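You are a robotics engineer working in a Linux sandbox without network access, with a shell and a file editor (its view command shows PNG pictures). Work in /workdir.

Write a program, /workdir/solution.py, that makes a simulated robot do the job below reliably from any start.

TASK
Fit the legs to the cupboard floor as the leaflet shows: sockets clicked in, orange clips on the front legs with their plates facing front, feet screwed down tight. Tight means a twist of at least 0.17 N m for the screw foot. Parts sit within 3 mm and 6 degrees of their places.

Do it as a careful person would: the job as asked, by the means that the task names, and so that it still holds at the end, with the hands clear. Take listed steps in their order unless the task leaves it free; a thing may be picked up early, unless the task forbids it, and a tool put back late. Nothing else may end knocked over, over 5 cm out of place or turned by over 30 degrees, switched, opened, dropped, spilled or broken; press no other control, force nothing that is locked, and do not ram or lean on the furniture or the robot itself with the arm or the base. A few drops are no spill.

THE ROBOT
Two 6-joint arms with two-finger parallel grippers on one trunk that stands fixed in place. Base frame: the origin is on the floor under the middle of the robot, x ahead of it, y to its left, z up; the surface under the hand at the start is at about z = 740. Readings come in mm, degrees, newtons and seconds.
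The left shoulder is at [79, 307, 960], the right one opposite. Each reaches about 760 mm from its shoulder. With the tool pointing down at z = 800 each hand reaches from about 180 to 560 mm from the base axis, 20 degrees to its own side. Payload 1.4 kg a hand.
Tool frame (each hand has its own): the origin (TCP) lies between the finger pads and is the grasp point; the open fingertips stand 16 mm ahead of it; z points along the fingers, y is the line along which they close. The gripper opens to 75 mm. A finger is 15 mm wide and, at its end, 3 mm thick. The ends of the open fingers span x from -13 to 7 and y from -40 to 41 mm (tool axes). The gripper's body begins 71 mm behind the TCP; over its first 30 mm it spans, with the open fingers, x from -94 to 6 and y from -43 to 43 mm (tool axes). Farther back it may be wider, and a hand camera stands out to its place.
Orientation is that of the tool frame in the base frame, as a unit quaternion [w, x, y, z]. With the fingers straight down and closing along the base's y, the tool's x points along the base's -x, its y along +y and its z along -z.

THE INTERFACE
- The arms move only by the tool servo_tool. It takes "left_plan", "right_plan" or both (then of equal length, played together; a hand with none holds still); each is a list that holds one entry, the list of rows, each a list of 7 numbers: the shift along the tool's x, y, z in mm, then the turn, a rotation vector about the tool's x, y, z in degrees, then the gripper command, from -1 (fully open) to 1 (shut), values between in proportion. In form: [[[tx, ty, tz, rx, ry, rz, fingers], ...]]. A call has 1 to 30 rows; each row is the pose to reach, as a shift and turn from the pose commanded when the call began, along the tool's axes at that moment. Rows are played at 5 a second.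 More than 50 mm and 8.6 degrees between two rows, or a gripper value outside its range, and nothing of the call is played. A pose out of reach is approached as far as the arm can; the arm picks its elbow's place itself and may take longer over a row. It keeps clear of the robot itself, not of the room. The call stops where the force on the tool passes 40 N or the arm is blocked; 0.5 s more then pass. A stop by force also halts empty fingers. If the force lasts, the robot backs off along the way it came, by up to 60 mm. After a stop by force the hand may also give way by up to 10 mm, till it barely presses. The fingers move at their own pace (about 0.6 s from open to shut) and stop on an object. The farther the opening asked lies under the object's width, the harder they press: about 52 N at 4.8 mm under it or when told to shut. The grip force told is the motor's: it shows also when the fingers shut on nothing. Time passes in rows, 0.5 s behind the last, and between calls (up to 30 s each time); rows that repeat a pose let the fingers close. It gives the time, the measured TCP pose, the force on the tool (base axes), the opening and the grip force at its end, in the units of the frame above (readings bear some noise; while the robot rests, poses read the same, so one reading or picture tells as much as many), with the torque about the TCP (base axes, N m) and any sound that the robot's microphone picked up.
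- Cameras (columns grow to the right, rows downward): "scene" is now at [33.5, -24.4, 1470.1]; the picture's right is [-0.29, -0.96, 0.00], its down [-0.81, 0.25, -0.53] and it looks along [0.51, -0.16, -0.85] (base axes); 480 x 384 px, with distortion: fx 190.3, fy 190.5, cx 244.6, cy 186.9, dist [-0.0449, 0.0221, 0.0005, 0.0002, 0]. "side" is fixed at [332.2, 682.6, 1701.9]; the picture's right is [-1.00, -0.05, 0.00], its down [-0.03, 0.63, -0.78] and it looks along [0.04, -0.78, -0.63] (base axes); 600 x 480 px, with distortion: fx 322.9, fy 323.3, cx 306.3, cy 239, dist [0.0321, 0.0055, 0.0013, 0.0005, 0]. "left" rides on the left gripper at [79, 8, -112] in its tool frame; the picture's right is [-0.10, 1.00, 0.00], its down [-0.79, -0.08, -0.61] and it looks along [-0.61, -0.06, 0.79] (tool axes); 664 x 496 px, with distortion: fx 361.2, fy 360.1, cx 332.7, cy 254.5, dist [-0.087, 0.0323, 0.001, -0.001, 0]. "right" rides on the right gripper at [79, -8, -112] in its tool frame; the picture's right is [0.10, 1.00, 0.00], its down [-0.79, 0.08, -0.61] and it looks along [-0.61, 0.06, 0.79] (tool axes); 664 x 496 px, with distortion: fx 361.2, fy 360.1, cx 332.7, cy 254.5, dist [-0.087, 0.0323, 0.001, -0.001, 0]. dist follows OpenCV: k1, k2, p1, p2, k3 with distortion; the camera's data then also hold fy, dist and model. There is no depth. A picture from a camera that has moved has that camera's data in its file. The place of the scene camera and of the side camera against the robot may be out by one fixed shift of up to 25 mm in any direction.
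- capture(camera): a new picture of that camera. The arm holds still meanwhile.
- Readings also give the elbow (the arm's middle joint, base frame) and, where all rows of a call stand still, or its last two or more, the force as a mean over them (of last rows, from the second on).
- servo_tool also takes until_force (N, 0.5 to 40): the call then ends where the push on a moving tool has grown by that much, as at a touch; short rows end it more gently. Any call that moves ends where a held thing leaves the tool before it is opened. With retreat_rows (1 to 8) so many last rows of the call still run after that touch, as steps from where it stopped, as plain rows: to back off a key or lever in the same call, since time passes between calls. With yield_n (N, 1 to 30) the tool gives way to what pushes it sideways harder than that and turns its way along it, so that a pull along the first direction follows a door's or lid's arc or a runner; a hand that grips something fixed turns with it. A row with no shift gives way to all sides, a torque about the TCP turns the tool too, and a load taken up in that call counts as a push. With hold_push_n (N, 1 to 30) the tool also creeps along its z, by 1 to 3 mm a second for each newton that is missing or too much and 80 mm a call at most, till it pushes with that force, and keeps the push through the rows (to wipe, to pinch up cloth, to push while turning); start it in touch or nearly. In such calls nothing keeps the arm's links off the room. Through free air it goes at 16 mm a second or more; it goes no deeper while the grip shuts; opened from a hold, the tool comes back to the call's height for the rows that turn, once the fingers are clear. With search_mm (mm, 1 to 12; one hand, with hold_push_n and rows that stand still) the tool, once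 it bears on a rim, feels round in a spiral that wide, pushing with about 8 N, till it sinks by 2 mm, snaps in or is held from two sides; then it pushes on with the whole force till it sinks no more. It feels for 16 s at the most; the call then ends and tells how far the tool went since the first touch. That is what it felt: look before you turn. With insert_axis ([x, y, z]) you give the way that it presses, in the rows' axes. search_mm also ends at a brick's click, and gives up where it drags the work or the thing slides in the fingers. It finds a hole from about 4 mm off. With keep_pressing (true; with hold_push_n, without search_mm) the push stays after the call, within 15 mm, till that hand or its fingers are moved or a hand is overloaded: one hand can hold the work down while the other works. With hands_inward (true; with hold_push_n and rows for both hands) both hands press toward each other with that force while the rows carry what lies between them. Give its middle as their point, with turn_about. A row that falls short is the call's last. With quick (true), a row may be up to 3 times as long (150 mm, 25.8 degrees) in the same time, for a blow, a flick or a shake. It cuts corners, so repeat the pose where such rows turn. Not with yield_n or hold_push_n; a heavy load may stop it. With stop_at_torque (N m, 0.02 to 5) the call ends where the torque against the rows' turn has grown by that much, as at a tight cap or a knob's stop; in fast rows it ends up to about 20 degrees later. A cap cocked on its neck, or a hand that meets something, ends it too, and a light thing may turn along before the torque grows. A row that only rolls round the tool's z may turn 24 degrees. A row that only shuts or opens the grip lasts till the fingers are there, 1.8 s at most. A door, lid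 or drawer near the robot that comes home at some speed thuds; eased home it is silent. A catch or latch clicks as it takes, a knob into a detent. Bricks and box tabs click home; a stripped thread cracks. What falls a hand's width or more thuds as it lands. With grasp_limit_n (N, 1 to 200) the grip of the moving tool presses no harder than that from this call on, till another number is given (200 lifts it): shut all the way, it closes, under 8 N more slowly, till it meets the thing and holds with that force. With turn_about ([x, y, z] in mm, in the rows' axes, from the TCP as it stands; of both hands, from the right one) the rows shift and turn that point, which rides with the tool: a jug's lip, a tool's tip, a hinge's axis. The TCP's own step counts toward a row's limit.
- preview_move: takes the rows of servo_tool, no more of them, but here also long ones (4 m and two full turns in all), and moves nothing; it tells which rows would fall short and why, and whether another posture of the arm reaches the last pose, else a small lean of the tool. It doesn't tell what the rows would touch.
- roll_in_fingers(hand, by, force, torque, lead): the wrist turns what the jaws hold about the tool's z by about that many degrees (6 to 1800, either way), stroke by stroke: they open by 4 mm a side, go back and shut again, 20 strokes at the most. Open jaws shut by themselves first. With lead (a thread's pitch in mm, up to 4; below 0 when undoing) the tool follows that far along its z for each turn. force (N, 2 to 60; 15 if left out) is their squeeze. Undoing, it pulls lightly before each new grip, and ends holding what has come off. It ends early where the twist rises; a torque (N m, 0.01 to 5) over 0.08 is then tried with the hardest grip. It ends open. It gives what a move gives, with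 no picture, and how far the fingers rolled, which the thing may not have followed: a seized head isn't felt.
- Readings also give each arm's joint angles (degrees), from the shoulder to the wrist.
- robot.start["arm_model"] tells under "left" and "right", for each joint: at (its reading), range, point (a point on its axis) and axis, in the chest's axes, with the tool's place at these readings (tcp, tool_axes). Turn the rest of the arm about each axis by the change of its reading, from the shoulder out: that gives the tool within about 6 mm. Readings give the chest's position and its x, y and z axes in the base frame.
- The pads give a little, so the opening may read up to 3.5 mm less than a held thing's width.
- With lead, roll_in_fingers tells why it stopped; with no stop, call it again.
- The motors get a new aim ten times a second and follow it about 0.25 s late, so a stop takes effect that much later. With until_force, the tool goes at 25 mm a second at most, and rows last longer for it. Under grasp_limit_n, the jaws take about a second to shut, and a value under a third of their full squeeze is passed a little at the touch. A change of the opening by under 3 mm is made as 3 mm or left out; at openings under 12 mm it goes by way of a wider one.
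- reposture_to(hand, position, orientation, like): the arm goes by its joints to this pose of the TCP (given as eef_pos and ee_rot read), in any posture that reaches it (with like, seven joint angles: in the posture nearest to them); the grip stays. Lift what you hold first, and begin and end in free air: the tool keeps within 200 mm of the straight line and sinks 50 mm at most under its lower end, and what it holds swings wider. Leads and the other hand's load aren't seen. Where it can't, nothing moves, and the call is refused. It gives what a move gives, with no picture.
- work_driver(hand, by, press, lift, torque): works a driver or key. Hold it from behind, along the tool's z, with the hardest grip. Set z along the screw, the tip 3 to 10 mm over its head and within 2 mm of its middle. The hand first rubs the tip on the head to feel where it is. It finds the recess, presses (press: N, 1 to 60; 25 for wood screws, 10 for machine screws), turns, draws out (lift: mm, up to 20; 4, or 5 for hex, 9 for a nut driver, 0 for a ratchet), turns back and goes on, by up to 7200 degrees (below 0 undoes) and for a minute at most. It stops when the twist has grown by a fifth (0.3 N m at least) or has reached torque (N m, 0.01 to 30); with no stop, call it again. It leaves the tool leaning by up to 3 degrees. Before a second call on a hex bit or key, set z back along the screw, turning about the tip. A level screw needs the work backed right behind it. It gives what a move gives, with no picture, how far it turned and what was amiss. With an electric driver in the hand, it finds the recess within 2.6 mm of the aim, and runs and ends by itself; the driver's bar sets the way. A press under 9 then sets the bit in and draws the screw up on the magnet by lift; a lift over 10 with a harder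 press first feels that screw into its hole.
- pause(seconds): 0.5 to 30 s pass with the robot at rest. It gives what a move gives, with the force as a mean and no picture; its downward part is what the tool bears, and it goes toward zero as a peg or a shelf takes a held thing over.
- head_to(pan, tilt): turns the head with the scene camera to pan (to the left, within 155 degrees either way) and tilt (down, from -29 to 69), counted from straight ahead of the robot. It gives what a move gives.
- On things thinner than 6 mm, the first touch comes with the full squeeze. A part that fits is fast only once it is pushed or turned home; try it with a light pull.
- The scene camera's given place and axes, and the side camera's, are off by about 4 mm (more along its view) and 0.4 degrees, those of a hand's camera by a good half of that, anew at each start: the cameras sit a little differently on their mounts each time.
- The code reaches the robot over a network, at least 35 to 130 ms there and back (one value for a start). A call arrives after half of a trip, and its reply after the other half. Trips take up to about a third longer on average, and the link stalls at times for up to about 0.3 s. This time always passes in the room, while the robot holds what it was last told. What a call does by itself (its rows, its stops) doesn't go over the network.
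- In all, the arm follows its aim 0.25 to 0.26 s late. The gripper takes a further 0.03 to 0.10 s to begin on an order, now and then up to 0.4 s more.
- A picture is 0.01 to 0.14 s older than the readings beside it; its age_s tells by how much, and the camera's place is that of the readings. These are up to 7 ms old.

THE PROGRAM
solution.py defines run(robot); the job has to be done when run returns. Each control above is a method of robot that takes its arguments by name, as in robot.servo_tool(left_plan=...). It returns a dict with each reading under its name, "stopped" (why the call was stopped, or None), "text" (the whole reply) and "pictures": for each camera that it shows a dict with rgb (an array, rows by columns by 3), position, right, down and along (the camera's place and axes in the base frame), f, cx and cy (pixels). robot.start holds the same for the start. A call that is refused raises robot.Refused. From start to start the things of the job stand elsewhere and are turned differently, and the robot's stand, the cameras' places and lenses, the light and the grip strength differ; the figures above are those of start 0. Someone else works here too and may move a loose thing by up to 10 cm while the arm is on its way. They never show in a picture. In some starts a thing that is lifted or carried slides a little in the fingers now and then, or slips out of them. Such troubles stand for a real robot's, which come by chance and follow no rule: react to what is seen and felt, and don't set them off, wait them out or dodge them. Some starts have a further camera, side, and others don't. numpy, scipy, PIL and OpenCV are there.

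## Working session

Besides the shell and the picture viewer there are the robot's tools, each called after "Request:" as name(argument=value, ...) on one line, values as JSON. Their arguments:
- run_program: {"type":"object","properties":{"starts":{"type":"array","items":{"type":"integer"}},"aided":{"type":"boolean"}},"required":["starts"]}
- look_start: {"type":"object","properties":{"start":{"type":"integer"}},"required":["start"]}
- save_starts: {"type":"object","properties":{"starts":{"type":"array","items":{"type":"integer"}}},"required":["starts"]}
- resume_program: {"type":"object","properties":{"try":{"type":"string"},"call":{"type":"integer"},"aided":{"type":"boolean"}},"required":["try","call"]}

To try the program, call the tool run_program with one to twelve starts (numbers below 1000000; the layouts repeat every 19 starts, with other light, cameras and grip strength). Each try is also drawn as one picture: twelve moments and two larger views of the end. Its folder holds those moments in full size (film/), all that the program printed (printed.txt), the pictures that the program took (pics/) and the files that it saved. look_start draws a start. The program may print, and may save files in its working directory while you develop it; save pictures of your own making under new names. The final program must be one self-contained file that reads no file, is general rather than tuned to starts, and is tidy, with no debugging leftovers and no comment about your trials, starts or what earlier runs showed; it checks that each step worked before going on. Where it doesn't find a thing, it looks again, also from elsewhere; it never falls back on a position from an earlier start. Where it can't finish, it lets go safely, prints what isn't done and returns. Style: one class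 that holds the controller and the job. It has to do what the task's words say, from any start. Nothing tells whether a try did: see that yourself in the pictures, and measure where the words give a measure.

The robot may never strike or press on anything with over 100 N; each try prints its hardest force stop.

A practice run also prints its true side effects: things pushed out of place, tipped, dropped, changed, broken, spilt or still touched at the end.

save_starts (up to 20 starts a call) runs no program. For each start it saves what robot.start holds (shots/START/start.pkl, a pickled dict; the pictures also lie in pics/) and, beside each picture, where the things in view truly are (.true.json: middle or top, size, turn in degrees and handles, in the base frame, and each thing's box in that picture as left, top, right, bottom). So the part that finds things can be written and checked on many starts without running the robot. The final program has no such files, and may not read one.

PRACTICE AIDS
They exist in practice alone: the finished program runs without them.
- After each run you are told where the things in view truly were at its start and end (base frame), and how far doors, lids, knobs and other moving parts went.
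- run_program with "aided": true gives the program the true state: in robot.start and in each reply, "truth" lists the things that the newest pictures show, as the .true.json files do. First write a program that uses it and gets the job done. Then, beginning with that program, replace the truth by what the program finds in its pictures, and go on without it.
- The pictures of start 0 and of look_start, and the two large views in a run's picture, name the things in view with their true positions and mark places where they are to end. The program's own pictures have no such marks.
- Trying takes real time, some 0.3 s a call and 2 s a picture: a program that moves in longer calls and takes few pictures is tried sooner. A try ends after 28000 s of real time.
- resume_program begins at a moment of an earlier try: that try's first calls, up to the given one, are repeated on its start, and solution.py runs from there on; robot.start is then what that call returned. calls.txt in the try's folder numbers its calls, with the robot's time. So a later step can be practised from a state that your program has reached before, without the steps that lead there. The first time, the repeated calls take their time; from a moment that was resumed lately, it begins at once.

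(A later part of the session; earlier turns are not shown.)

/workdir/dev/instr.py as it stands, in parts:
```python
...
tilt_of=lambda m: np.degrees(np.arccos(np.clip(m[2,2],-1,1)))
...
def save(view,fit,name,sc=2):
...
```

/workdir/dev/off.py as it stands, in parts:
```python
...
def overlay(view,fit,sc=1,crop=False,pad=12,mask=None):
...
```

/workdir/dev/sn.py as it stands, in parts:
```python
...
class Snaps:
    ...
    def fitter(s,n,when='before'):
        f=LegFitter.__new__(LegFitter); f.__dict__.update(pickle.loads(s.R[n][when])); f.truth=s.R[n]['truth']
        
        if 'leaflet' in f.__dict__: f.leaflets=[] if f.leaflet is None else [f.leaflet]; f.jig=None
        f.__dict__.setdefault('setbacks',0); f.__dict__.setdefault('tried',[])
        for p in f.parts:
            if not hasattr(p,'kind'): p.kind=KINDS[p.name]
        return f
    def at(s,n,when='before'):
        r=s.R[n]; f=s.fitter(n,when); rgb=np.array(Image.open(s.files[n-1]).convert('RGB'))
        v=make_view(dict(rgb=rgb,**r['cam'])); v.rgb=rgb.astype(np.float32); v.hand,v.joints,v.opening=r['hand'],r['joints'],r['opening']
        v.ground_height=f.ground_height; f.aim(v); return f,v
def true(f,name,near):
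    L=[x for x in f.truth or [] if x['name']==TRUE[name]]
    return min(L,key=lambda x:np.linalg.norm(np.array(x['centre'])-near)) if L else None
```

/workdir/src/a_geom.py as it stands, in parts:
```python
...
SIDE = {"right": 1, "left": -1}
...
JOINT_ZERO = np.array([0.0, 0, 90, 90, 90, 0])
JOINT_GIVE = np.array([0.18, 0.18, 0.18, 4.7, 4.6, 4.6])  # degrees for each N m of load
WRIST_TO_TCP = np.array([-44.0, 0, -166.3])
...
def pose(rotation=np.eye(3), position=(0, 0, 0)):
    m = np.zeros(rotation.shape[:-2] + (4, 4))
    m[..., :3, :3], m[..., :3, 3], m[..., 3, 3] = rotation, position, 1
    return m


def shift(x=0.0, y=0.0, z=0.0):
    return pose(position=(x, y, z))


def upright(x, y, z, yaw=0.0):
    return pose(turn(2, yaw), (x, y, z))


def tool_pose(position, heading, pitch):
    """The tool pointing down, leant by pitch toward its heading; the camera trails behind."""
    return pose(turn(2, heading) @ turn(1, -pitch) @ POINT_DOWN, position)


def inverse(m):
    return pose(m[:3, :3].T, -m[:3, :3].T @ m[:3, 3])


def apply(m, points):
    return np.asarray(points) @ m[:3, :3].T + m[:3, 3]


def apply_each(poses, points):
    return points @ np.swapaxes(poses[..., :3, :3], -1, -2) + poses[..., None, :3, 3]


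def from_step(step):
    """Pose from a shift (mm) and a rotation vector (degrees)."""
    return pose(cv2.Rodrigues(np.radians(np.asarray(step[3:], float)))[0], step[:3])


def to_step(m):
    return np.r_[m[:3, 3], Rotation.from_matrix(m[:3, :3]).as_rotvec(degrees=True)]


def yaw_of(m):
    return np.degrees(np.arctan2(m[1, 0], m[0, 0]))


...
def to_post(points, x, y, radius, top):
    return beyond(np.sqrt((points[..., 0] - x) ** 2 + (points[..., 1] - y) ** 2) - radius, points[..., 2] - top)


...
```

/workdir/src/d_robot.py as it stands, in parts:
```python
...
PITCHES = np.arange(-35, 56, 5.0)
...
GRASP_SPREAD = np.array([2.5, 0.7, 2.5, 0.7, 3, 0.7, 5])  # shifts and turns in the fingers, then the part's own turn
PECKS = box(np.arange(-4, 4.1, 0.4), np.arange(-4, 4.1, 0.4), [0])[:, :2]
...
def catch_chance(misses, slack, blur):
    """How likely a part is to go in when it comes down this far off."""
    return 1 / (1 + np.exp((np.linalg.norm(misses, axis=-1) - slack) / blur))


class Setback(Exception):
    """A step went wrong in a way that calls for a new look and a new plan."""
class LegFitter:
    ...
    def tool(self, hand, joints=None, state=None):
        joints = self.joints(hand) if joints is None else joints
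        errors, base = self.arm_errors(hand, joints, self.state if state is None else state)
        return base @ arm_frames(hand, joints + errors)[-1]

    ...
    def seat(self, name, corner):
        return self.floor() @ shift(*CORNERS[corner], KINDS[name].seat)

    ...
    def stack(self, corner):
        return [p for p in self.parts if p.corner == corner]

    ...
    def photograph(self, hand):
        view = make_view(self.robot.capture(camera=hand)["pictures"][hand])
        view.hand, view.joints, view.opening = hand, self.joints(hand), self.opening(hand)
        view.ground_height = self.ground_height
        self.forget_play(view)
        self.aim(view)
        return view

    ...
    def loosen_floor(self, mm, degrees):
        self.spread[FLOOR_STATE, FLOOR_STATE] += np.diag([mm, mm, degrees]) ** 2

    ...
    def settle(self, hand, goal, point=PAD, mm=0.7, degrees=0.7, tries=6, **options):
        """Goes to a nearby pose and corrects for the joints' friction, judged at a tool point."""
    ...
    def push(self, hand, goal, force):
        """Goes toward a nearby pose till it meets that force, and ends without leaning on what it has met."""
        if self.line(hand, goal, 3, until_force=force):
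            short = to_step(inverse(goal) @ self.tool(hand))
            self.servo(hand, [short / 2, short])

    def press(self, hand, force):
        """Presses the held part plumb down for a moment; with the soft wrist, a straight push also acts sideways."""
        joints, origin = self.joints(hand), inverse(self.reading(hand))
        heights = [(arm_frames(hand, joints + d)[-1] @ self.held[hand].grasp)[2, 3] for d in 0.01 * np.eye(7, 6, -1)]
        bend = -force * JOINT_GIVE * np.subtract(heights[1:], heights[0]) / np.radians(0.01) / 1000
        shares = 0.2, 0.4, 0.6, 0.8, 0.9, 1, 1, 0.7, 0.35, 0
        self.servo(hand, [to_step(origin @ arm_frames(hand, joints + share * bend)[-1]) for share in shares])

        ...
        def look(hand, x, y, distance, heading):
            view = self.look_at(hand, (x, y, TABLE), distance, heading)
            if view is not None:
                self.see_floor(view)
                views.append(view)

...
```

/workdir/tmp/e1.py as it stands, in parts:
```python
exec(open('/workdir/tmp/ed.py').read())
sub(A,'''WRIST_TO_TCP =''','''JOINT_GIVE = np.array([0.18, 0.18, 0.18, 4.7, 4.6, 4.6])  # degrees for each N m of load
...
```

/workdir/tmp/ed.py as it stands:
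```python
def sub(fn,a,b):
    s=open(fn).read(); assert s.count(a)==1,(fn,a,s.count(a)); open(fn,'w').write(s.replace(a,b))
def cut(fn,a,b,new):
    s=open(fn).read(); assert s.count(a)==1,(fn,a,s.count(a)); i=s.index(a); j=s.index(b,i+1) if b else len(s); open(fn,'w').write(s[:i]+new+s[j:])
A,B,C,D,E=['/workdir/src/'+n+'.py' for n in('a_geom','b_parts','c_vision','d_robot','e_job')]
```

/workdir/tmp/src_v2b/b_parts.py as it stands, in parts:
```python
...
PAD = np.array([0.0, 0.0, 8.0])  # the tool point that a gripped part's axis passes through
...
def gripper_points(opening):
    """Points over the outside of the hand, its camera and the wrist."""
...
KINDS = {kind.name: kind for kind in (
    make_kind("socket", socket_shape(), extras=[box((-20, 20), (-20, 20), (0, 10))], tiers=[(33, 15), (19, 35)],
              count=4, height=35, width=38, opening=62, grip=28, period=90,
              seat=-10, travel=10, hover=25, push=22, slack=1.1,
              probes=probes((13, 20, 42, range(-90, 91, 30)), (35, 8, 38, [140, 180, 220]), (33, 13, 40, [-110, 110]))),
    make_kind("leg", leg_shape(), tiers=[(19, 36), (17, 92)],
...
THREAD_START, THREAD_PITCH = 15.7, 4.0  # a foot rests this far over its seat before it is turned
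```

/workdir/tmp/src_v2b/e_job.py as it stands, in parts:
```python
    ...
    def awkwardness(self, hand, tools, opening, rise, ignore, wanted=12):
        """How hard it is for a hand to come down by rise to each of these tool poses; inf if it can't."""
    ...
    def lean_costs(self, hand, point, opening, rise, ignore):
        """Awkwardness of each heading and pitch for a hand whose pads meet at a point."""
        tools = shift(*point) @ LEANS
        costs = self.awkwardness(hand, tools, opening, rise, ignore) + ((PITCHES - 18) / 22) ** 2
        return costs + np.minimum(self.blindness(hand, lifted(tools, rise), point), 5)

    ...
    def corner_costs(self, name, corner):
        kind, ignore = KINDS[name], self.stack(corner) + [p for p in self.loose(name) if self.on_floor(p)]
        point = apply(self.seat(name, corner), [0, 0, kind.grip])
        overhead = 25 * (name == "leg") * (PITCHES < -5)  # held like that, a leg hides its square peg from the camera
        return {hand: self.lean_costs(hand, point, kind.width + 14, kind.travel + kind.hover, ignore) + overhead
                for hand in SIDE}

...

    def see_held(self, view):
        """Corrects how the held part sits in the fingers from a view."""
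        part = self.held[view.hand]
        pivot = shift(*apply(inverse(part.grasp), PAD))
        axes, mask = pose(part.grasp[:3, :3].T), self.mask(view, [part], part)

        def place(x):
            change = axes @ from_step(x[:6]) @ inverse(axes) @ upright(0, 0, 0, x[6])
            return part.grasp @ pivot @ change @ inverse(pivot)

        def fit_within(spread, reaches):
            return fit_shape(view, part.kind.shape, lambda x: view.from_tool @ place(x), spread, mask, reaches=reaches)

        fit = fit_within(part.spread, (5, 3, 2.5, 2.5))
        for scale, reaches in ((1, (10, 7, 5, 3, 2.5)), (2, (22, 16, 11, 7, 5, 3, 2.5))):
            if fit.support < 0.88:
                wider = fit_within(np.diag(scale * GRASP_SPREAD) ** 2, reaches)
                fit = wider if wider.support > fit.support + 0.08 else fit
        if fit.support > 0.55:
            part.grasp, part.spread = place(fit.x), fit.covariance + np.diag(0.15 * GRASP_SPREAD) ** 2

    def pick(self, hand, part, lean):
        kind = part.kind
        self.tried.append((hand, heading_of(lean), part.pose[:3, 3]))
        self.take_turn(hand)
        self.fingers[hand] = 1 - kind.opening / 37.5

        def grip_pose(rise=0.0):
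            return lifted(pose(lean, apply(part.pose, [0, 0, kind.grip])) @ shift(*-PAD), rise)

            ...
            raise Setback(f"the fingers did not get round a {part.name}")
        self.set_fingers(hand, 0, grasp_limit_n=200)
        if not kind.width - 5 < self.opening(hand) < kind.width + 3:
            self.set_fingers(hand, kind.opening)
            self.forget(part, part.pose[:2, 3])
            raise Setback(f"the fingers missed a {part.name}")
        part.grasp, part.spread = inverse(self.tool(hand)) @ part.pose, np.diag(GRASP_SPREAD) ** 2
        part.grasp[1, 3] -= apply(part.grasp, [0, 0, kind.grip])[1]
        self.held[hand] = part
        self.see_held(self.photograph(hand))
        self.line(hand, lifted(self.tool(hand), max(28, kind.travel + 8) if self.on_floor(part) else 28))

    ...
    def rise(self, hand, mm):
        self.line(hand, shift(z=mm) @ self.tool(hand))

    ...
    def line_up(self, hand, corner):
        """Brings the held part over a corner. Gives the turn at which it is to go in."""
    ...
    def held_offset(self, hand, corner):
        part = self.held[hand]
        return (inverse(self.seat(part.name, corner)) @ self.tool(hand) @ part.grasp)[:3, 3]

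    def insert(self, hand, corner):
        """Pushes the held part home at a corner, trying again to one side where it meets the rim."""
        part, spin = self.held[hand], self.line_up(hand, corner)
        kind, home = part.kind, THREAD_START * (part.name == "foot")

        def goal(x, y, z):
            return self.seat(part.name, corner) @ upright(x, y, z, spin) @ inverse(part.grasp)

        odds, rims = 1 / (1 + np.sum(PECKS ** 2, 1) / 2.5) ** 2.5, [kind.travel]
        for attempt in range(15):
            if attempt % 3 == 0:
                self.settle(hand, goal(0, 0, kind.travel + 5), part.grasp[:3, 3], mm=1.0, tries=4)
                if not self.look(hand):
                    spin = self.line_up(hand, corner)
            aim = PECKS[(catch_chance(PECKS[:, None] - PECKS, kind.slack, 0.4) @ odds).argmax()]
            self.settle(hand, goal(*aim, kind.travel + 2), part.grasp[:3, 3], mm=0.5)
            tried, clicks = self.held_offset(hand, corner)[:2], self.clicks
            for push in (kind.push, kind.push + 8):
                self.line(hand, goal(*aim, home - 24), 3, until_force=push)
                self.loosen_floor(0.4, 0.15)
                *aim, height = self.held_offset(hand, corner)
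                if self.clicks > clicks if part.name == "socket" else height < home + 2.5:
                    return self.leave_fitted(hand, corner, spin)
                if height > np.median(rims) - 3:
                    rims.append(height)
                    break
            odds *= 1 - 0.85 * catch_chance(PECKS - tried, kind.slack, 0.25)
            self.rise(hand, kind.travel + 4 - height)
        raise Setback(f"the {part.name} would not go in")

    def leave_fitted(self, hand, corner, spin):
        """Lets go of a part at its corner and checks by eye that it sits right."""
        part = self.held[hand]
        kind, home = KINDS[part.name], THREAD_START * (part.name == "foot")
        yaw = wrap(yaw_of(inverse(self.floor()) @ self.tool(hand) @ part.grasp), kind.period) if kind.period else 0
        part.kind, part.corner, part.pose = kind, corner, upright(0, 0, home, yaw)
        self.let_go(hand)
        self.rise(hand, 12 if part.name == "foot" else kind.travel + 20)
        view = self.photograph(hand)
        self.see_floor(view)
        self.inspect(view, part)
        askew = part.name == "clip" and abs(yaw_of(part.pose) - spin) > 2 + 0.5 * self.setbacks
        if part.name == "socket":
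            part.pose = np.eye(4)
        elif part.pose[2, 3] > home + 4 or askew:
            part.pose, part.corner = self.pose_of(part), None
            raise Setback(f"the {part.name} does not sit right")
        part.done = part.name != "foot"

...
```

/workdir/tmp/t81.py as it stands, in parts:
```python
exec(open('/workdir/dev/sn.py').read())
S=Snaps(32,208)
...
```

```bash
cd /workdir; sed -n 150,230p src/c_vision.py; cat > tmp/e2.py <<'E'
exec(open('/workdir/tmp/ed.py').read())
cut(E,'''    def see_held(self, view):''','''    def pick(self''','''    def see_held(self, view):
        """Corrects how the held part sits in the fingers from a view."""
        part = self.held[view.hand]
        mask = self.mask(view, [part], part)

        def fit_near(grasp, spread, reaches):
            pivot, axes = shift(*apply(inverse(grasp), PAD)), pose(grasp[:3, :3].T)

            def place(x):
                change = axes @ from_step(x[:6]) @ inverse(axes) @ upright(0, 0, 0, x[6])
                return view.from_tool @ grasp @ pivot @ change @ inverse(pivot)

            return fit_shape(view, part.kind.shape, place, spread, mask, reaches=reaches)

        fit = fit_near(part.grasp, part.spread, (5, 3, 2.5, 2.5))
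        for grasp, scale, reaches in ((part.taken, 0.7, (5, 3, 2.5, 2.5)), (part.grasp, 1, (10, 7, 5, 3, 2.5)),
                                      (part.grasp, 2, (22, 16, 11, 7, 5, 3, 2.5))):
            if fit.support < 0.88:
                other = fit_near(grasp, np.diag(scale * GRASP_SPREAD) ** 2, reaches)
                fit = other if other.support > fit.support + (0.08 if other.support > 0.8 else 0.2) else fit
        if fit.support > 0.55:
            part.grasp = inverse(view.from_tool) @ fit.to_camera
            part.spread = fit.covariance + np.diag(0.15 * GRASP_SPREAD) ** 2

''')
sub(E,'''        self.held[hand] = part
        self.see_held''','''        self.held[hand], part.taken = part, part.grasp
        self.see_held''')
E
python3 tmp/e2.py; cat > tmp/t85.py <<'E'
exec(open('/workdir/dev/sn.py').read())
_f=fit_shape; FITS=[]
def fit_shape(*a,**k):
    r=_f(*a,**k); FITS.append(r); return r
for run,st,n0,cnt in ((20,42,134,3),(20,46,129,3),(24,61,130,3),(24,74,129,3),(32,208,96,3),(24,67,68,3),(24,75,56,3),(32,208,57,3),(23,25,85,3)):
    try: S=Snaps(run,st)
    except Exception as e: print(run,st,e); continue
    g=None
    for n in range(n0,n0+cnt):
        try: f,v=S.at(n)
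        except Exception as e: print(run,st,n,repr(e)); break
        p=f.held[v.hand]
        if p is None: break
        if g is None: taken=p.grasp
        else: p.grasp,p.spread=g
        p.taken=taken; p.kind=KINDS[p.name]; FITS.clear(); f.see_held(v); g=p.grasp,p.spread
        T=true(f,p.name,(f.tool(v.hand)@p.grasp)[:3,3]) if f.truth else None
        print(run,st,n,p.name,[(round(x.support,2),round(x.x[4],1)) for x in FITS],'tilt',round(tilt_of(f.tool(v.hand)@p.grasp),1),'true',T and T['tilt'],'chg',to_step(p.grasp@inverse(taken))[3:])
E
python3 tmp/t85.py
```

```text
def fit_shape(view, shape, place, covariance, mask, start=None, reaches=(7, 5, 3, 2.5, 2.5)):
    """Fits x so that the shape at the camera-frame pose place(x) lies on the picture's edges."""
    prior = np.linalg.inv(covariance)
    x = np.zeros(len(prior)) if start is None else np.array(start, float)
    unseen = Record(x=x, covariance=covariance, support=0.0, count=0, to_camera=place(x))
    for reach in reaches:
        points, pixels, normals = outline(view, shape, place(x), mask)
        if len(points) < 12:
            return unseen
        offsets, contrast = find_edges(view, shape.tone, pixels, normals, reach)
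        slopes = np.stack([np.sum((project(view, apply(place(x + d), points)) - pixels) * normals, 1)
                           for d in 1e-3 * np.eye(len(x))], 1) / 1e-3
        trust = np.clip((contrast - 0.02) / 0.08, 0, 1)
        step = np.zeros(len(x))
        for scale in np.array([1, 0.5, 0.25, 0.2]) * reach:
            weights = trust / (1 + ((offsets - slopes @ step) / scale) ** 2) ** 2 / 0.7 ** 2
            information = prior + slopes.T @ (weights[:, None] * slopes)
            step = np.linalg.solve(information, slopes.T @ (weights * offsets) - prior @ x)
        x = x + step
    support = np.mean((np.abs(offsets - slopes @ step) < 1.0) & (contrast > 0.03))
    return Record(x=x, covariance=np.linalg.inv(information), support=support, count=len(points), to_camera=place(x))


def slide_shape(view, shape, to_camera, mask, reach):
    """Slides a shape's outline over the picture; gives the best match and the pose that goes with it."""
    _, pixels, normals = outline(view, shape, to_camera, mask, 5.0)
    if len(pixels) < 8:
        return -1.0, to_camera
    span = np.arange(-reach, reach + 1, 2.0)
    shifts = np.stack(np.meshgrid(span, span), -1).reshape(-1, 1, 2)
    spots = (pixels + shifts)[:, :, None]
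    steps = contrast_of(view, shape.tone, spots + 1.5 * normals[:, None], spots - 1.5 * normals[:, None])[..., 0]
    scores = np.clip(steps, -0.1, 0.15).mean(1) * (1 - 0.1 * np.sum(shifts[:, 0] ** 2, 1) / reach ** 2)
    best = scores.argmax()
    return scores[best], shift(*(shifts[best, 0] / view.focal * to_camera[2, 3])) @ to_camera


def probe_contrast(view, tone, inside, outside):
    """Sum of the contrasts between pairs of world points (..., pairs, 3), and how many pairs are in sight."""
    pixels = [project(view, apply(view.from_world, points)) for points in (inside, outside)]
    seen = usable(view, view.robot, pixels[0]) & usable(view, view.robot, pixels[1])
    contrast = np.zeros(seen.shape)
    contrast[seen] = contrast_of(view, tone, *(p[seen][:, None] for p in pixels))[:, 0] * (-1 if tone == "dark" else 1)
    return np.clip(contrast, -0.2, 0.4).sum(-1), seen.sum(-1)


def part_candidates(views, kind, xs, ys):
    """Places on the table or the floor where the views agree on such a part, the best first."""
    cells = np.stack(np.meshgrid(xs, ys, indexing="ij"), -1)
    total, count = np.zeros(cells.shape[:2]), np.zeros(cells.shape[:2])
    for view in views:
        spots = np.dstack([cells, view.ground_height(cells)])
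        near = usable(view, view.robot * 0, project(view, apply(view.from_world, spots)), -20)
        toward = view.camera[:3, 3] - spots[near]
        near_enough = np.linalg.norm(toward, axis=1) < 650
        toward = (toward[:, 0] + 1j * toward[:, 1]) / np.hypot(toward[:, 0], toward[:, 1])
        offsets = toward[:, None, None] * (kind.probes[..., 0] + 1j * kind.probes[..., 1])
        points = np.stack([offsets.real, offsets.imag, kind.probes[..., 2] + 0 * offsets.real], -1)
        points += spots[near][:, None, None]
        contrast, seen = probe_contrast(view, kind.rough.tone, points[:, :, 0], points[:, :, 1])
        total[near] += contrast * near_enough
        count[near] += seen * near_enough
    score = total / (count + 0.7 * len(kind.probes))
    peaks = np.argwhere((score == maximum_filter(score, 7)) & (score > 0.04))
    return [spots[tuple(p)] for p in sorted(peaks, key=lambda p: -score[tuple(p)])]


def sheet_candidates(views, ring, frame, xs, ys, yaws, number):
    """Poses at which a white sheet's outline (a ring in the frame's xy plane) stands out best."""
    shares = (np.arange(7)[:, None] + 0.5) / 7
    sides = np.roll(ring, -1, 0) - ring
    edge = (ring[:, None] + shares * sides[:, None]).reshape(-1, 3)
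    outward = np.repeat(np.cross(sides, [0, 0, 1]) / np.linalg.norm(sides, axis=1, keepdims=True), 7, 0)
    cells = np.stack(np.meshgrid(xs, ys, [0.0], indexing="ij"), -1)
    score = np.zeros((len(yaws), len(xs), len(ys)))
    for i, yaw in enumerate(yaws):
        inside, outside = (apply(upright(0, 0, 0, yaw) @ frame, edge + d * outward) + cells for d in (-11, 13))
        total, count = np.sum([probe_contrast(v, "white", inside, outside) for v in views], 0)
        score[i] = total / (count + 0.5 * len(edge))
    peaks = np.argwhere((score == maximum_filter(score, 5)) & (score > 0.05))
    return [(xs[i], ys[j], yaws[k]) for k, i, j in sorted(peaks, key=lambda p: -score[tuple(p)])[:number]]
20 42 134 foot [(np.float64(0.43), np.float64(3.2)), (np.float64(0.45), np.float64(1.3)), (np.float64(0.49), np.float64(5.7)), (np.float64(0.54), np.float64(10.0))] tilt 0.0 true 0 chg [0. 0. 0.]
20 42 135 foot [(np.float64(0.55), np.float64(-3.6)), (np.float64(0.54), np.float64(-2.8)), (np.float64(0.71), np.float64(0.9)), (np.float64(0.7), np.float64(1.1))] tilt 3.8 true 0 chg [ 1.8 -3.6 -3.6]
20 42 136 foot [(np.float64(0.5), np.float64(-0.4)), (np.float64(0.51), np.float64(-2.7)), (np.float64(0.7), np.float64(4.2)), (np.float64(0.72), np.float64(4.0))] tilt 0.7 true 1 chg [ 2.2  0.4 -5.7]
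20 46 129 foot [(np.float64(0.66), np.float64(9.1)), (np.float64(0.5), np.float64(4.0)), (np.float64(0.66), np.float64(9.3)), (np.float64(0.67), np.float64(12.8))] tilt 9.1 true 0 chg [-0.5  9.1  1.1]
20 46 130 foot [(np.float64(0.53), np.float64(-0.2)), (np.float64(0.63), np.float64(-1.3)), (np.float64(0.46), np.float64(-2.4)), (np.float64(0.52), np.float64(-3.8))] tilt 0.2 true 9 chg [-0.5  9.1  1.1]
20 46 131 foot [(np.float64(0.52), np.float64(0.2)), (np.float64(0.63), np.float64(-1.3)), (np.float64(0.47), np.float64(-2.7)), (np.float64(0.62), np.float64(-11.3))] tilt 0.0 true 9 chg [-0.5  9.1  1.1]
24 61 130 foot [(np.float64(0.58), np.float64(7.7)), (np.float64(0.51), np.float64(5.2)), (np.float64(0.55), np.float64(7.6)), (np.float64(0.54), np.float64(9.8))] tilt 7.7 true 0 chg [ 0.4  7.7 -1.1]
24 61 131 foot [(np.float64(0.79), np.float64(-3.4)), (np.float64(0.78), np.float64(1.1)), (np.float64(0.77), np.float64(-5.7)), (np.float64(0.78), np.float64(-6.0))] tilt 3.4 true 7 chg [ 0.3  4.4 -0.3]
24 61 132 foot [(np.float64(0.75), np.float64(-1.3)), (np.float64(0.75), np.float64(0.7)), (np.float64(0.74), np.float64(-3.1)), (np.float64(0.74), np.float64(-3.3))] tilt 1.5 true 4 chg [ 0.3  3.1 -0.4]
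24 74 129 foot [(np.float64(0.74), np.float64(-1.5)), (np.float64(0.74), np.float64(-1.6)), (np.float64(0.74), np.float64(-1.9)), (np.float64(0.47), np.float64(-16.8))] tilt 1.6 true 0 chg [-0.1 -1.5  1.2]
24 74 130 foot [(np.float64(0.74), np.float64(0.1)), (np.float64(0.74), np.float64(-1.4)), (np.float64(0.74), np.float64(0.1)), (np.float64(0.35), np.float64(-16.1))] tilt 0.5 true 1 chg [-0.1 -1.5  0.9]
24 74 131 foot [(np.float64(0.69), np.float64(0.1)), (np.float64(0.69), np.float64(-1.2)), (np.float64(0.69), np.float64(0.1)), (np.float64(0.37), np.float64(-15.7))] tilt 0.3 true 1 chg [-0.  -1.4  0.6]
32 208 96 foot [(np.float64(0.59), np.float64(-1.2)), (np.float64(0.61), np.float64(-1.3)), (np.float64(0.59), np.float64(-3.0)), (np.float64(0.75), np.float64(-8.7))] tilt 1.2 true 0 chg [-0.6 -1.2 -0.8]
32 208 97 foot [(np.float64(0.81), np.float64(1.8)), (np.float64(0.96), np.float64(-0.3))] tilt 8.1 true 8 chg [ 0.3 -0.3  0.9]
32 208 98 foot [(np.float64(0.97), np.float64(0.0))] tilt 8.3 true 8 chg [ 0.2 -0.3  1.1]
24 67 68 clip [(np.float64(0.98), np.float64(-0.4))] tilt 0.5 true 0 chg [-0.3 -0.4  0.1]
24 67 69 clip [(np.float64(0.33), np.float64(0.3)), (np.float64(0.41), np.float64(-0.2)), (np.float64(0.57), np.float64(9.3)), (np.float64(0.59), np.float64(9.7))] tilt 9.6 true 11 chg [-3.3  8.9 -2.5]
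24 67 70 clip [(np.float64(0.59), np.float64(0.3)), (np.float64(0.4), np.float64(-0.2)), (np.float64(0.62), np.float64(0.5)), (np.float64(0.61), np.float64(0.4))] tilt 0.7 true 21 chg [-3.8  9.2 -2.7]
24 75 56 leg [(np.float64(0.63), np.float64(1.3)), (np.float64(0.6), np.float64(0.7)), (0.0, np.float64(0.0)), (0.0, np.float64(0.0))] tilt 1.3 true 0 chg [-0.1  1.3 -0. ]
24 75 57 leg [(np.float64(0.43), np.float64(-1.0)), (np.float64(0.76), np.float64(-1.9)), (np.float64(0.56), np.float64(-5.9)), (np.float64(1.0), np.float64(-3.3))] tilt 3.3 true 2 chg [ 1.1 -2.   3. ]
24 75 58 leg [(np.float64(0.94), np.float64(0.2))] tilt 0.2 true 2 chg [ 1.  -1.8  2.7]
32 208 57 leg [(np.float64(0.74), np.float64(4.3)), (np.float64(0.69), np.float64(2.1)), (np.float64(0.71), np.float64(-2.3)), (np.float64(0.7), np.float64(-2.4))] tilt 4.3 true 0 chg [-0.4  4.3 -0.7]
32 208 58 leg [(np.float64(0.87), np.float64(-1.8)), (np.float64(0.64), np.float64(-3.9)), (np.float64(0.7), np.float64(-3.6)), (np.float64(0.97), np.float64(-5.5))] tilt 5.6 true 4 chg [-0.  -1.1 -0.4]
32 208 59 leg [(np.float64(0.99), np.float64(-0.2))] tilt 0.5 true 1 chg [ 0.1 -1.3 -0.2]
23 25 85 clip [(np.float64(0.9), np.float64(-7.2))] tilt 7.2 true 8 chg [-0.2 -7.2  0.4]
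23 25 86 clip [(np.float64(0.99), np.float64(-0.2))] tilt 0.5 true 0 chg [-0.1 -7.4  0.5]
23 25 87 clip [(np.float64(0.99), np.float64(-0.0))] tilt 0.1 true 0 chg [-0.1 -7.5  0.5]
```

```bash
cd /workdir; cat > tmp/t86.py <<'E'
exec(open('/workdir/dev/sn.py').read())
_f=fit_shape; FITS=[]
def fit_shape(*a,**k):
    r=_f(*a,**k); FITS.append(r); return r
rows=[]
for run,st,n0,cnt in ((20,42,134,2),(20,46,129,2),(24,61,130,2),(24,74,129,2)):
    S=Snaps(run,st); g=None
    for n in range(n0,n0+cnt):
        f,v=S.at(n); p=f.held[v.hand]
        if g is None: g=p.grasp,p.spread
        p.grasp,p.spread=g; p.taken=p.grasp; p.kind=KINDS[p.name]; FITS.clear(); f.see_held(v)
        im=overlay(v,FITS[0],2,True,22); rows.append(cv2.resize(im,(330,330)))
Image.fromarray(np.concatenate([np.concatenate(rows[i:i+4],1) for i in (0,4)])).save('tmp/a.png')
E
python3 tmp/t86.py
```

```text
(no output)
```

View /workdir/tmp/a.png

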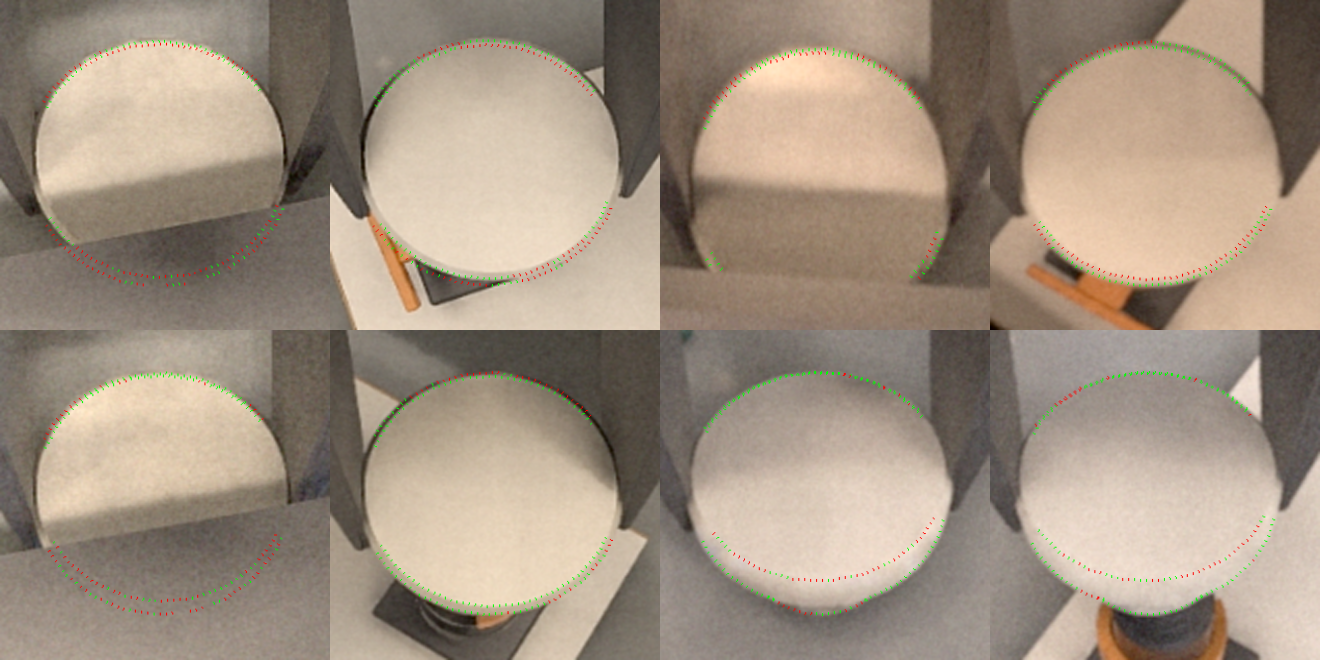

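```bash
cd /workdir; cat > tmp/e3.py <<'E'
exec(open('/workdir/tmp/ed.py').read())
sub(E,'''other.support > fit.support + (0.08 if other.support > 0.8 else 0.2) else fit
        if fit.support > 0.55:''','''other.support > fit.support + 0.08 else fit
        if fit.support > least_support:''')
sub(E,'def see_held(self, view):','def see_held(self, view, least_support=0.55):')
sub(E,'''        self.see_held(self.photograph(hand))
''','''        self.see_held(self.photograph(hand), 0.8)
''')
sub(A,'[0.18, 0.18, 0.18, 4.7, 4.6, 4.6]','[0.22, 0.22, 0.22, 4.5, 4.5, 4.5]')
cut(E,'''    def insert(self''','''    def leave_fitted''','''    def insert(self, hand, corner):
        """Pushes the held part home at a corner, trying again to one side where it meets the rim."""
        part, spin = self.held[hand], self.line_up(hand, corner)
        kind, home, clicks = part.kind, THREAD_START * (part.name == "foot"), self.clicks

        def goal(x, y, z):
            return self.seat(part.name, corner) @ upright(x, y, z, spin) @ inverse(part.grasp)

        def is_home():
            return self.clicks > clicks if part.name == "socket" else self.held_offset(hand, corner)[2] < home + 2.5

        def meet(aim):
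            for force in (kind.push, kind.push + 8):  # the joints' friction may end a push before anything is met
                self.push(hand, goal(*aim, kind.travel - 20), force)
                if self.held_offset(hand, corner)[2] < kind.travel + 1.3:
                    break
            self.loosen_floor(0.4, 0.15)
            return self.held_offset(hand, corner)

        def drive_home():
            for force in kind.push + np.array([0, 6, 12]):
                x, y, height = self.held_offset(hand, corner)
                if not is_home():
                    self.press(hand, force) if height < home + 7 else self.push(hand, goal(x, y, home - 24), force)
            return is_home()

        odds, rims, since_look = 1 / (1 + np.sum(PECKS ** 2, 1) / 2.5) ** 2.5, [kind.travel], np.inf
        for _ in range(12):
            if since_look >= 3:
                self.settle(hand, goal(0, 0, kind.travel + 5), part.grasp[:3, 3], mm=1.0, tries=4)
                spin, since_look = spin if self.look(hand) else self.line_up(hand, corner), 0
            aim = PECKS[(catch_chance(PECKS[:, None] - PECKS, kind.slack, 0.4) @ odds).argmax()]
            self.settle(hand, goal(*aim, kind.travel + 2), part.grasp[:3, 3], mm=0.5)
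            tried = self.held_offset(hand, corner)[:2]
            *spot, height = meet(aim)
            slid, entered = np.linalg.norm(spot - tried) > 7, height < np.median(rims) - 3
            if is_home() and part.name == "socket" or entered and not slid and drive_home():
                return self.leave_fitted(hand, corner, spin)
            rims += [height] * (not entered)
            since_look += 3 if slid or entered else 1
            odds *= 1 - 0.85 * catch_chance(PECKS - tried, kind.slack, 0.25)
            self.rise(hand, kind.travel + 4 - self.held_offset(hand, corner)[2])
        raise Setback(f"the {part.name} would not go in")

''')
sub(E,'''        overhead = 25 * (name == "leg") * (PITCHES < -5)  # held like that, a leg hides its square peg from the camera
        return {hand: self.lean_costs(hand, point, kind.width + 14, kind.travel + kind.hover, ignore) + overhead
''','''        extra = 25 * (name == "leg") * (PITCHES < -5)  # held like that, a leg hides its square peg from the camera
        extra = extra + (name == "socket") * np.maximum(np.abs(PITCHES - 10) - 12, 0) ** 2 / 30  # it would skid
        return {hand: self.lean_costs(hand, point, kind.width + 14, kind.travel + kind.hover, ignore) + extra
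''')
E
python3 tmp/e3.py; python3 tmp/t85.py | sed 's/np.float64//g' | head -15
```

```text
20 42 134 foot [((0.43), (3.2)), ((0.45), (1.3)), ((0.49), (5.7)), ((0.54), (10.0))] tilt 0.0 true 0 chg [0. 0. 0.]
20 42 135 foot [((0.55), (-3.6)), ((0.54), (-2.8)), ((0.71), (0.9)), ((0.7), (1.1))] tilt 0.7 true 0 chg [ 1.1  0.9 -2.5]
20 42 136 foot [((0.72), (-0.2)), ((0.51), (-2.7)), ((0.71), (-0.2)), ((0.72), (-0.1))] tilt 0.3 true 1 chg [ 1.1  0.7 -2.3]
20 46 129 foot [((0.66), (9.1)), ((0.5), (4.0)), ((0.66), (9.3)), ((0.67), (12.8))] tilt 9.1 true 0 chg [-0.5  9.1  1.1]
20 46 130 foot [((0.53), (-0.2)), ((0.63), (-1.3)), ((0.46), (-2.4)), ((0.52), (-3.8))] tilt 10.3 true 9 chg [ 0.2 -1.3 -0.3]
20 46 131 foot [((0.63), (-0.6)), ((0.63), (-1.3)), ((0.63), (-1.7)), ((0.64), (-2.8))] tilt 11.1 true 9 chg [ 0.2 -2.  -0.3]
24 61 130 foot [((0.58), (7.7)), ((0.51), (5.2)), ((0.55), (7.6)), ((0.54), (9.8))] tilt 7.7 true 0 chg [ 0.4  7.7 -1.1]
24 61 131 foot [((0.79), (-3.4)), ((0.78), (1.1)), ((0.77), (-5.7)), ((0.78), (-6.0))] tilt 3.4 true 7 chg [ 0.3  4.4 -0.3]
24 61 132 foot [((0.75), (-1.3)), ((0.75), (0.7)), ((0.74), (-3.1)), ((0.74), (-3.3))] tilt 1.5 true 4 chg [ 0.3  3.1 -0.4]
24 74 129 foot [((0.74), (-1.5)), ((0.74), (-1.6)), ((0.74), (-1.9)), ((0.47), (-16.8))] tilt 1.6 true 0 chg [-0.1 -1.5  1.2]
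24 74 130 foot [((0.74), (0.1)), ((0.74), (-1.4)), ((0.74), (0.1)), ((0.35), (-16.1))] tilt 0.5 true 1 chg [-0.1 -1.5  0.9]
24 74 131 foot [((0.69), (0.1)), ((0.69), (-1.2)), ((0.69), (0.1)), ((0.37), (-15.7))] tilt 0.3 true 1 chg [-0.  -1.4  0.6]
32 208 96 foot [((0.59), (-1.2)), ((0.61), (-1.3)), ((0.59), (-3.0)), ((0.75), (-8.7))] tilt 8.7 true 0 chg [ 0.7 -8.7  1.1]
32 208 97 foot [((0.66), (-0.0)), ((0.96), (-0.3))] tilt 8.1 true 8 chg [ 0.3 -0.3  0.9]
32 208 98 foot [((0.97), (0.0))] tilt 8.3 true 8 chg [ 0.2 -0.3  1.1]
```

```bash
cd /workdir; cat > tmp/t87.py <<'E'
import re,glob,collections,numpy as np
out=[]
for d in sorted(glob.glob('/workdir/runs/0*_start*')):
    if int(d.split('/')[-1][:3])<22: continue
    try: L=open(d+'/log.txt').read().splitlines()
    except: continue
    st={}; y0={}
    for l in L:
        if l.startswith('STROKES'):
            w=l.split(); st[int(w[1][1])]=w[2][0]+w[3]
        m=re.match(r'  INSPECT p\d+ clip (\d) .*true \(\[.*?\], (\S+), \d+\) (\S+)',l)
        if m: y0[int(m.group(1))]=float(m.group(2))-float(m.group(3))
        if l.startswith('SCREWED') and l.split()[1] in '01':
            c=int(l.split()[1]); T=dict(eval(l.split(' ',2)[2]))
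            if T['clip'] and T['floor'] and np.hypot(*(np.array(T['clip'][0])-T['foot'][0])[:2])<20: out.append((d[-12:],c,st.get(c),y0.get(c),T['clip'][1]-T['floor'][1]))
print(collections.Counter(o[-1] for o in out))
for o in out:
    if abs(o[-1])>=3: print(o)
E
python3 tmp/t87.py; sed -n '/def clearance/,/def widest/p' src/d_robot.py
```

```text
Counter({0.0: 17, 1.0: 13, -1.0: 6, 2.0: 4, -2.0: 2, 178.0: 1, -4.0: 1, 3.0: 1, 9.0: 1})
('/023_start31', 1, 'r0.0', 183.0, 178.0)
('/024_start68', 1, 'r40.0', 5.0, -4.0)
('/024_start75', 0, 'l0.0', 3.0, 3.0)
('032_start208', 0, 'l0.0', 3.0, 9.0)
    def clearance(self, points, ignore=(), ground=True):
        """Distance from sets of world points (..., n, 3) to the nearest known obstacle, up to 60 mm."""
        gaps = np.minimum(to_robot(points), 60)
        for leaflet in self.leaflets:
            local = apply(inverse(leaflet @ pose(turn(1, LEAFLET_LEAN))), points)
            gaps = np.minimum(gaps, to_box(local, (0, -LEAFLET_HALF, 0), (150, LEAFLET_HALF, 300)) - 6)
        low = points[..., 2] < FLOOR_TOP + 180
        points, near = points[low], [gaps[low]]
        if ground:
            near.append(points[:, 2] - TABLE)
            near.append(to_box(apply(inverse(self.floor()), points), -np.r_[FLOOR_HALF, 30], np.r_[FLOOR_HALF, 0]))
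        if self.jig is not None:
            near += [to_box(points - self.jig[:3, 3], *bounds) for bounds in JIG_BOXES]
        bounds = points.min(0, initial=np.inf) - 96, points.max(0, initial=-np.inf) + 96
        for part in self.parts:
            x, y, z = middle = self.middle_of(part)
            around = np.all((bounds[0] < middle) & (middle < bounds[1]))
            if around and not self.in_hand(part) and not any(part is other for other in ignore):
                bottom = z - part.kind.height / 2
                near += [to_post(points, x, y, radius, bottom + top) for radius, top in part.kind.tiers]
        gaps[low] = np.min(near, 0)
        return gaps.min(-1)

    def widest(self, hand):
```

```bash
cd /workdir; grep "INSPECT.*clip\|SCREWED" runs/023_start31/log.txt | cut -c1-220; cat > tmp/t88.py <<'E'
exec(open('/workdir/dev/sn.py').read())
seen={}
for d in sorted(glob.glob('runs/0[23]*_start*'))[::-1]:
    run,st=int(d[5:8]),int(d.split('start')[1])
    if st%19 in seen or not os.path.exists(d+'/snaps.pkl') or 'SCREWED' not in open(d+'/log.txt').read(): continue
    try:
        S=Snaps(run,st); f=S.fitter(max(S.R),'after')
    except Exception as e: continue
    if sum(p.name=='foot' and p.corner is not None for p in f.parts)<4: continue
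    seen[st%19]=f; f.held={h:None for h in SIDE}
    if not hasattr(f,'leaflets'): f.leaflets=[]
    for c in (0,1):
        P=f.seat('clip',c); out=[]
        for x,head,op in ((21,0,14),(21,180,14),(-21,0,14),(-21,180,14),(0,90,56),(0,-90,56)):
            holds=np.array([tool_pose((x,-29.4,10),head,p)@shift(*-PAD) for p in PITCHES])
            pts=apply_each(holds,gripper_points(op))
            gap=np.where(pts[...,2]>45,to_post(pts,0,0,25,66),to_post(pts,0,0,18,66)).min(-1)
            best=min(((cs.min(),h[0],PITCHES[cs.argmin()],gap[cs.argmin()]) for h in SIDE for cs in [f.awkwardness(h,P@holds,op,0,f.stack(c))+np.where(gap>2,np.maximum(8-gap,0)**2/4,np.inf)]))
            out.append('-' if np.isinf(best[0]) else f'{best[0]:.0f}{best[1]}{best[2]:.0f}/{best[3]:.0f}')
        print(st%19,c,P[:2,3].round(),round(yaw_of(P)),out)
pickle.dump({k:f.__dict__ for k,f in seen.items()},open('tmp/ends.pkl','wb'))
E
python3 tmp/t88.py
```

```text
  INSPECT p93 clip 1 True sup 0.92 n 61 [ 0.1 -0.6 -1.6 -0.6  0.1  0.1] z -1.6 yaw 3.0 true ([362.0, -176.0, 807.0], 93.0, 180) -90.0
  INSPECT p98 clip 0 True sup 0.97 n 77 [ 0.1  0.1 -1.3 -0.6  0.  -0.1] z -1.3 yaw 2.7 true ([361.0, 34.0, 807.0], -87.0, 0) -90.0
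SCREWED 0 [('foot', ([369.0, 35.0, 848.0], -38.0, 0)), ('leg', ([369.0, 35.0, 809.0], -91.0, 0)), ('clip', ([362.0, 35.0, 807.0], -89.0, 0)), ('floor', ([445.0, -70.0, 749.0], -90.0, 0))]
SCREWED 3 [('foot', ([530.0, -174.0, 848.0], 93.0, 0)), ('leg', ([530.0, -174.0, 809.0], -90.0, 0)), ('clip', ([362.0, -176.0, 807.0], 93.0, 180)), ('floor', ([445.0, -70.0, 749.0], -90.0, 0))]
SCREWED 2 [('foot', ([530.0, 36.0, 848.0], 126.0, 0)), ('leg', ([530.0, 36.0, 809.0], -91.0, 0)), ('clip', ([362.0, 35.0, 807.0], -89.0, 0)), ('floor', ([445.0, -70.0, 749.0], -90.0, 0))]
SCREWED 1 [('foot', ([370.0, -175.0, 848.0], -80.0, 0)), ('leg', ([370.0, -175.0, 809.0], -1.0, 0)), ('clip', ([363.0, -175.0, 807.0], 88.0, 180)), ('floor', ([445.0, -70.0, 749.0], -90.0, 0))]
18 0 [412.  83.] -89 ['6l-20/5', '-', '-', '5l-25/5', '1l50/9', '-']
18 1 [ 417. -127.] -89 ['4r-25/5', '-', '-', '5r-20/5', '1r50/9', '-']
16 0 [408. 135.] -92 ['4l-20/5', '-', '-', '4l-25/5', '2l50/9', '5r-35/16']
16 1 [399. -74.] -92 ['8r-35/4', '-', '-', '5r-20/5', '2r50/9', '-']
15 0 [343.  92.] -89 ['4l-20/5', '-', '-', '6l-25/5', '6l15/3', '5r-20/17']
15 1 [ 346. -118.] -89 ['5r-25/5', '-', '-', '4r-20/5', '6r15/3', '6l-25/16']
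11 0 [291. -65.] -3 ['4r-20/5', '-', '-', '-', '2r50/9', '9r-35/16']
11 1 [501. -74.] -3 ['-', '-', '-', '-', '2r50/9', '3r-30/16']
1 0 [240.  40.] -12 ['4r-20/5', '-', '-', '-', '15r5/3', '24l0/2']
1 1 [445.  -3.] -12 ['-', '-', '-', '-', '1r50/9', '-']
0 0 [ 339. -185.] -10 ['4r-20/5', '-', '-', '18l-20/5', '2r50/9', '2r-25/16']
0 1 [ 546. -220.] -10 ['-', '-', '-', '-', '2r50/9', '2r-15/15']
17 0 [233.  94.] -85 ['-', '-', '-', '-', '7r5/3', '-']
17 1 [ 252. -115.] -85 ['6r-25/5', '-', '-', '21r-20/5', '7l15/3', '-']
12 0 [370.  33.] -90 ['6l-20/5', '-', '-', '-', '6l15/3', '-']
12 1 [ 371. -177.] -90 ['4r-25/5', '-', '-', '4r-20/5', '6r15/3', '3l-30/16']
10 0 [343. 129.] -91 ['4l-20/5', '-', '-', '5l-25/5', '6l15/3', '4r-15/15']
10 1 [341. -81.] -91 ['8r-35/4', '-', '-', '4r-20/5', '6r15/3', '9l-20/17']
9 0 [363.  51.] -88 ['5l-20/5', '-', '-', '17l-35/4', '6l15/3', '-']
9 1 [ 369. -159.] -88 ['4r-25/5', '-', '-', '4r-20/5', '6r15/3', '3l-30/16']
7 0 [250. 142.] -88 ['7l-20/5', '-', '-', '15l-20/5', '7l15/3', '-']
7 1 [257. -67.] -88 ['15r-35/4', '-', '-', '17r-20/5', '6r15/3', '-']
4 0 [279. 134.] -91 ['4l-20/5', '-', '-', '5l-25/5', '6l15/3', '-']
4 1 [273. -76.] -91 ['-', '-', '-', '4r-20/5', '6r15/3', '27l0/2']
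3 0 [275. -17.] -88 ['10l-20/5', '-', '-', '5r-20/5', '6r15/3', '26l0/2']
3 1 [ 282. -227.] -88 ['4r-25/5', '-', '-', '4r-25/5', '7r5/3', '-']
6 0 [323. 127.] -85 ['4l-20/5', '-', '-', '6l-30/4', '6l15/3', '23r-15/15']
6 1 [342. -82.] -85 ['5r-25/5', '-', '-', '4r-20/5', '6r15/3', '3l-20/17']
8 0 [222. 139.] -88 ['-', '-', '-', '-', '11l5/3', '-']
8 1 [230. -71.] -88 ['-', '-', '-', '-', '7l5/3', '-']
2 0 [244.  -7.] -86 ['12l-20/5', '-', '-', '-', '6r15/3', '-']
2 1 [ 259. -217.] -86 ['4r-25/5', '-', '-', '9r-20/5', '11r5/3', '-']
```

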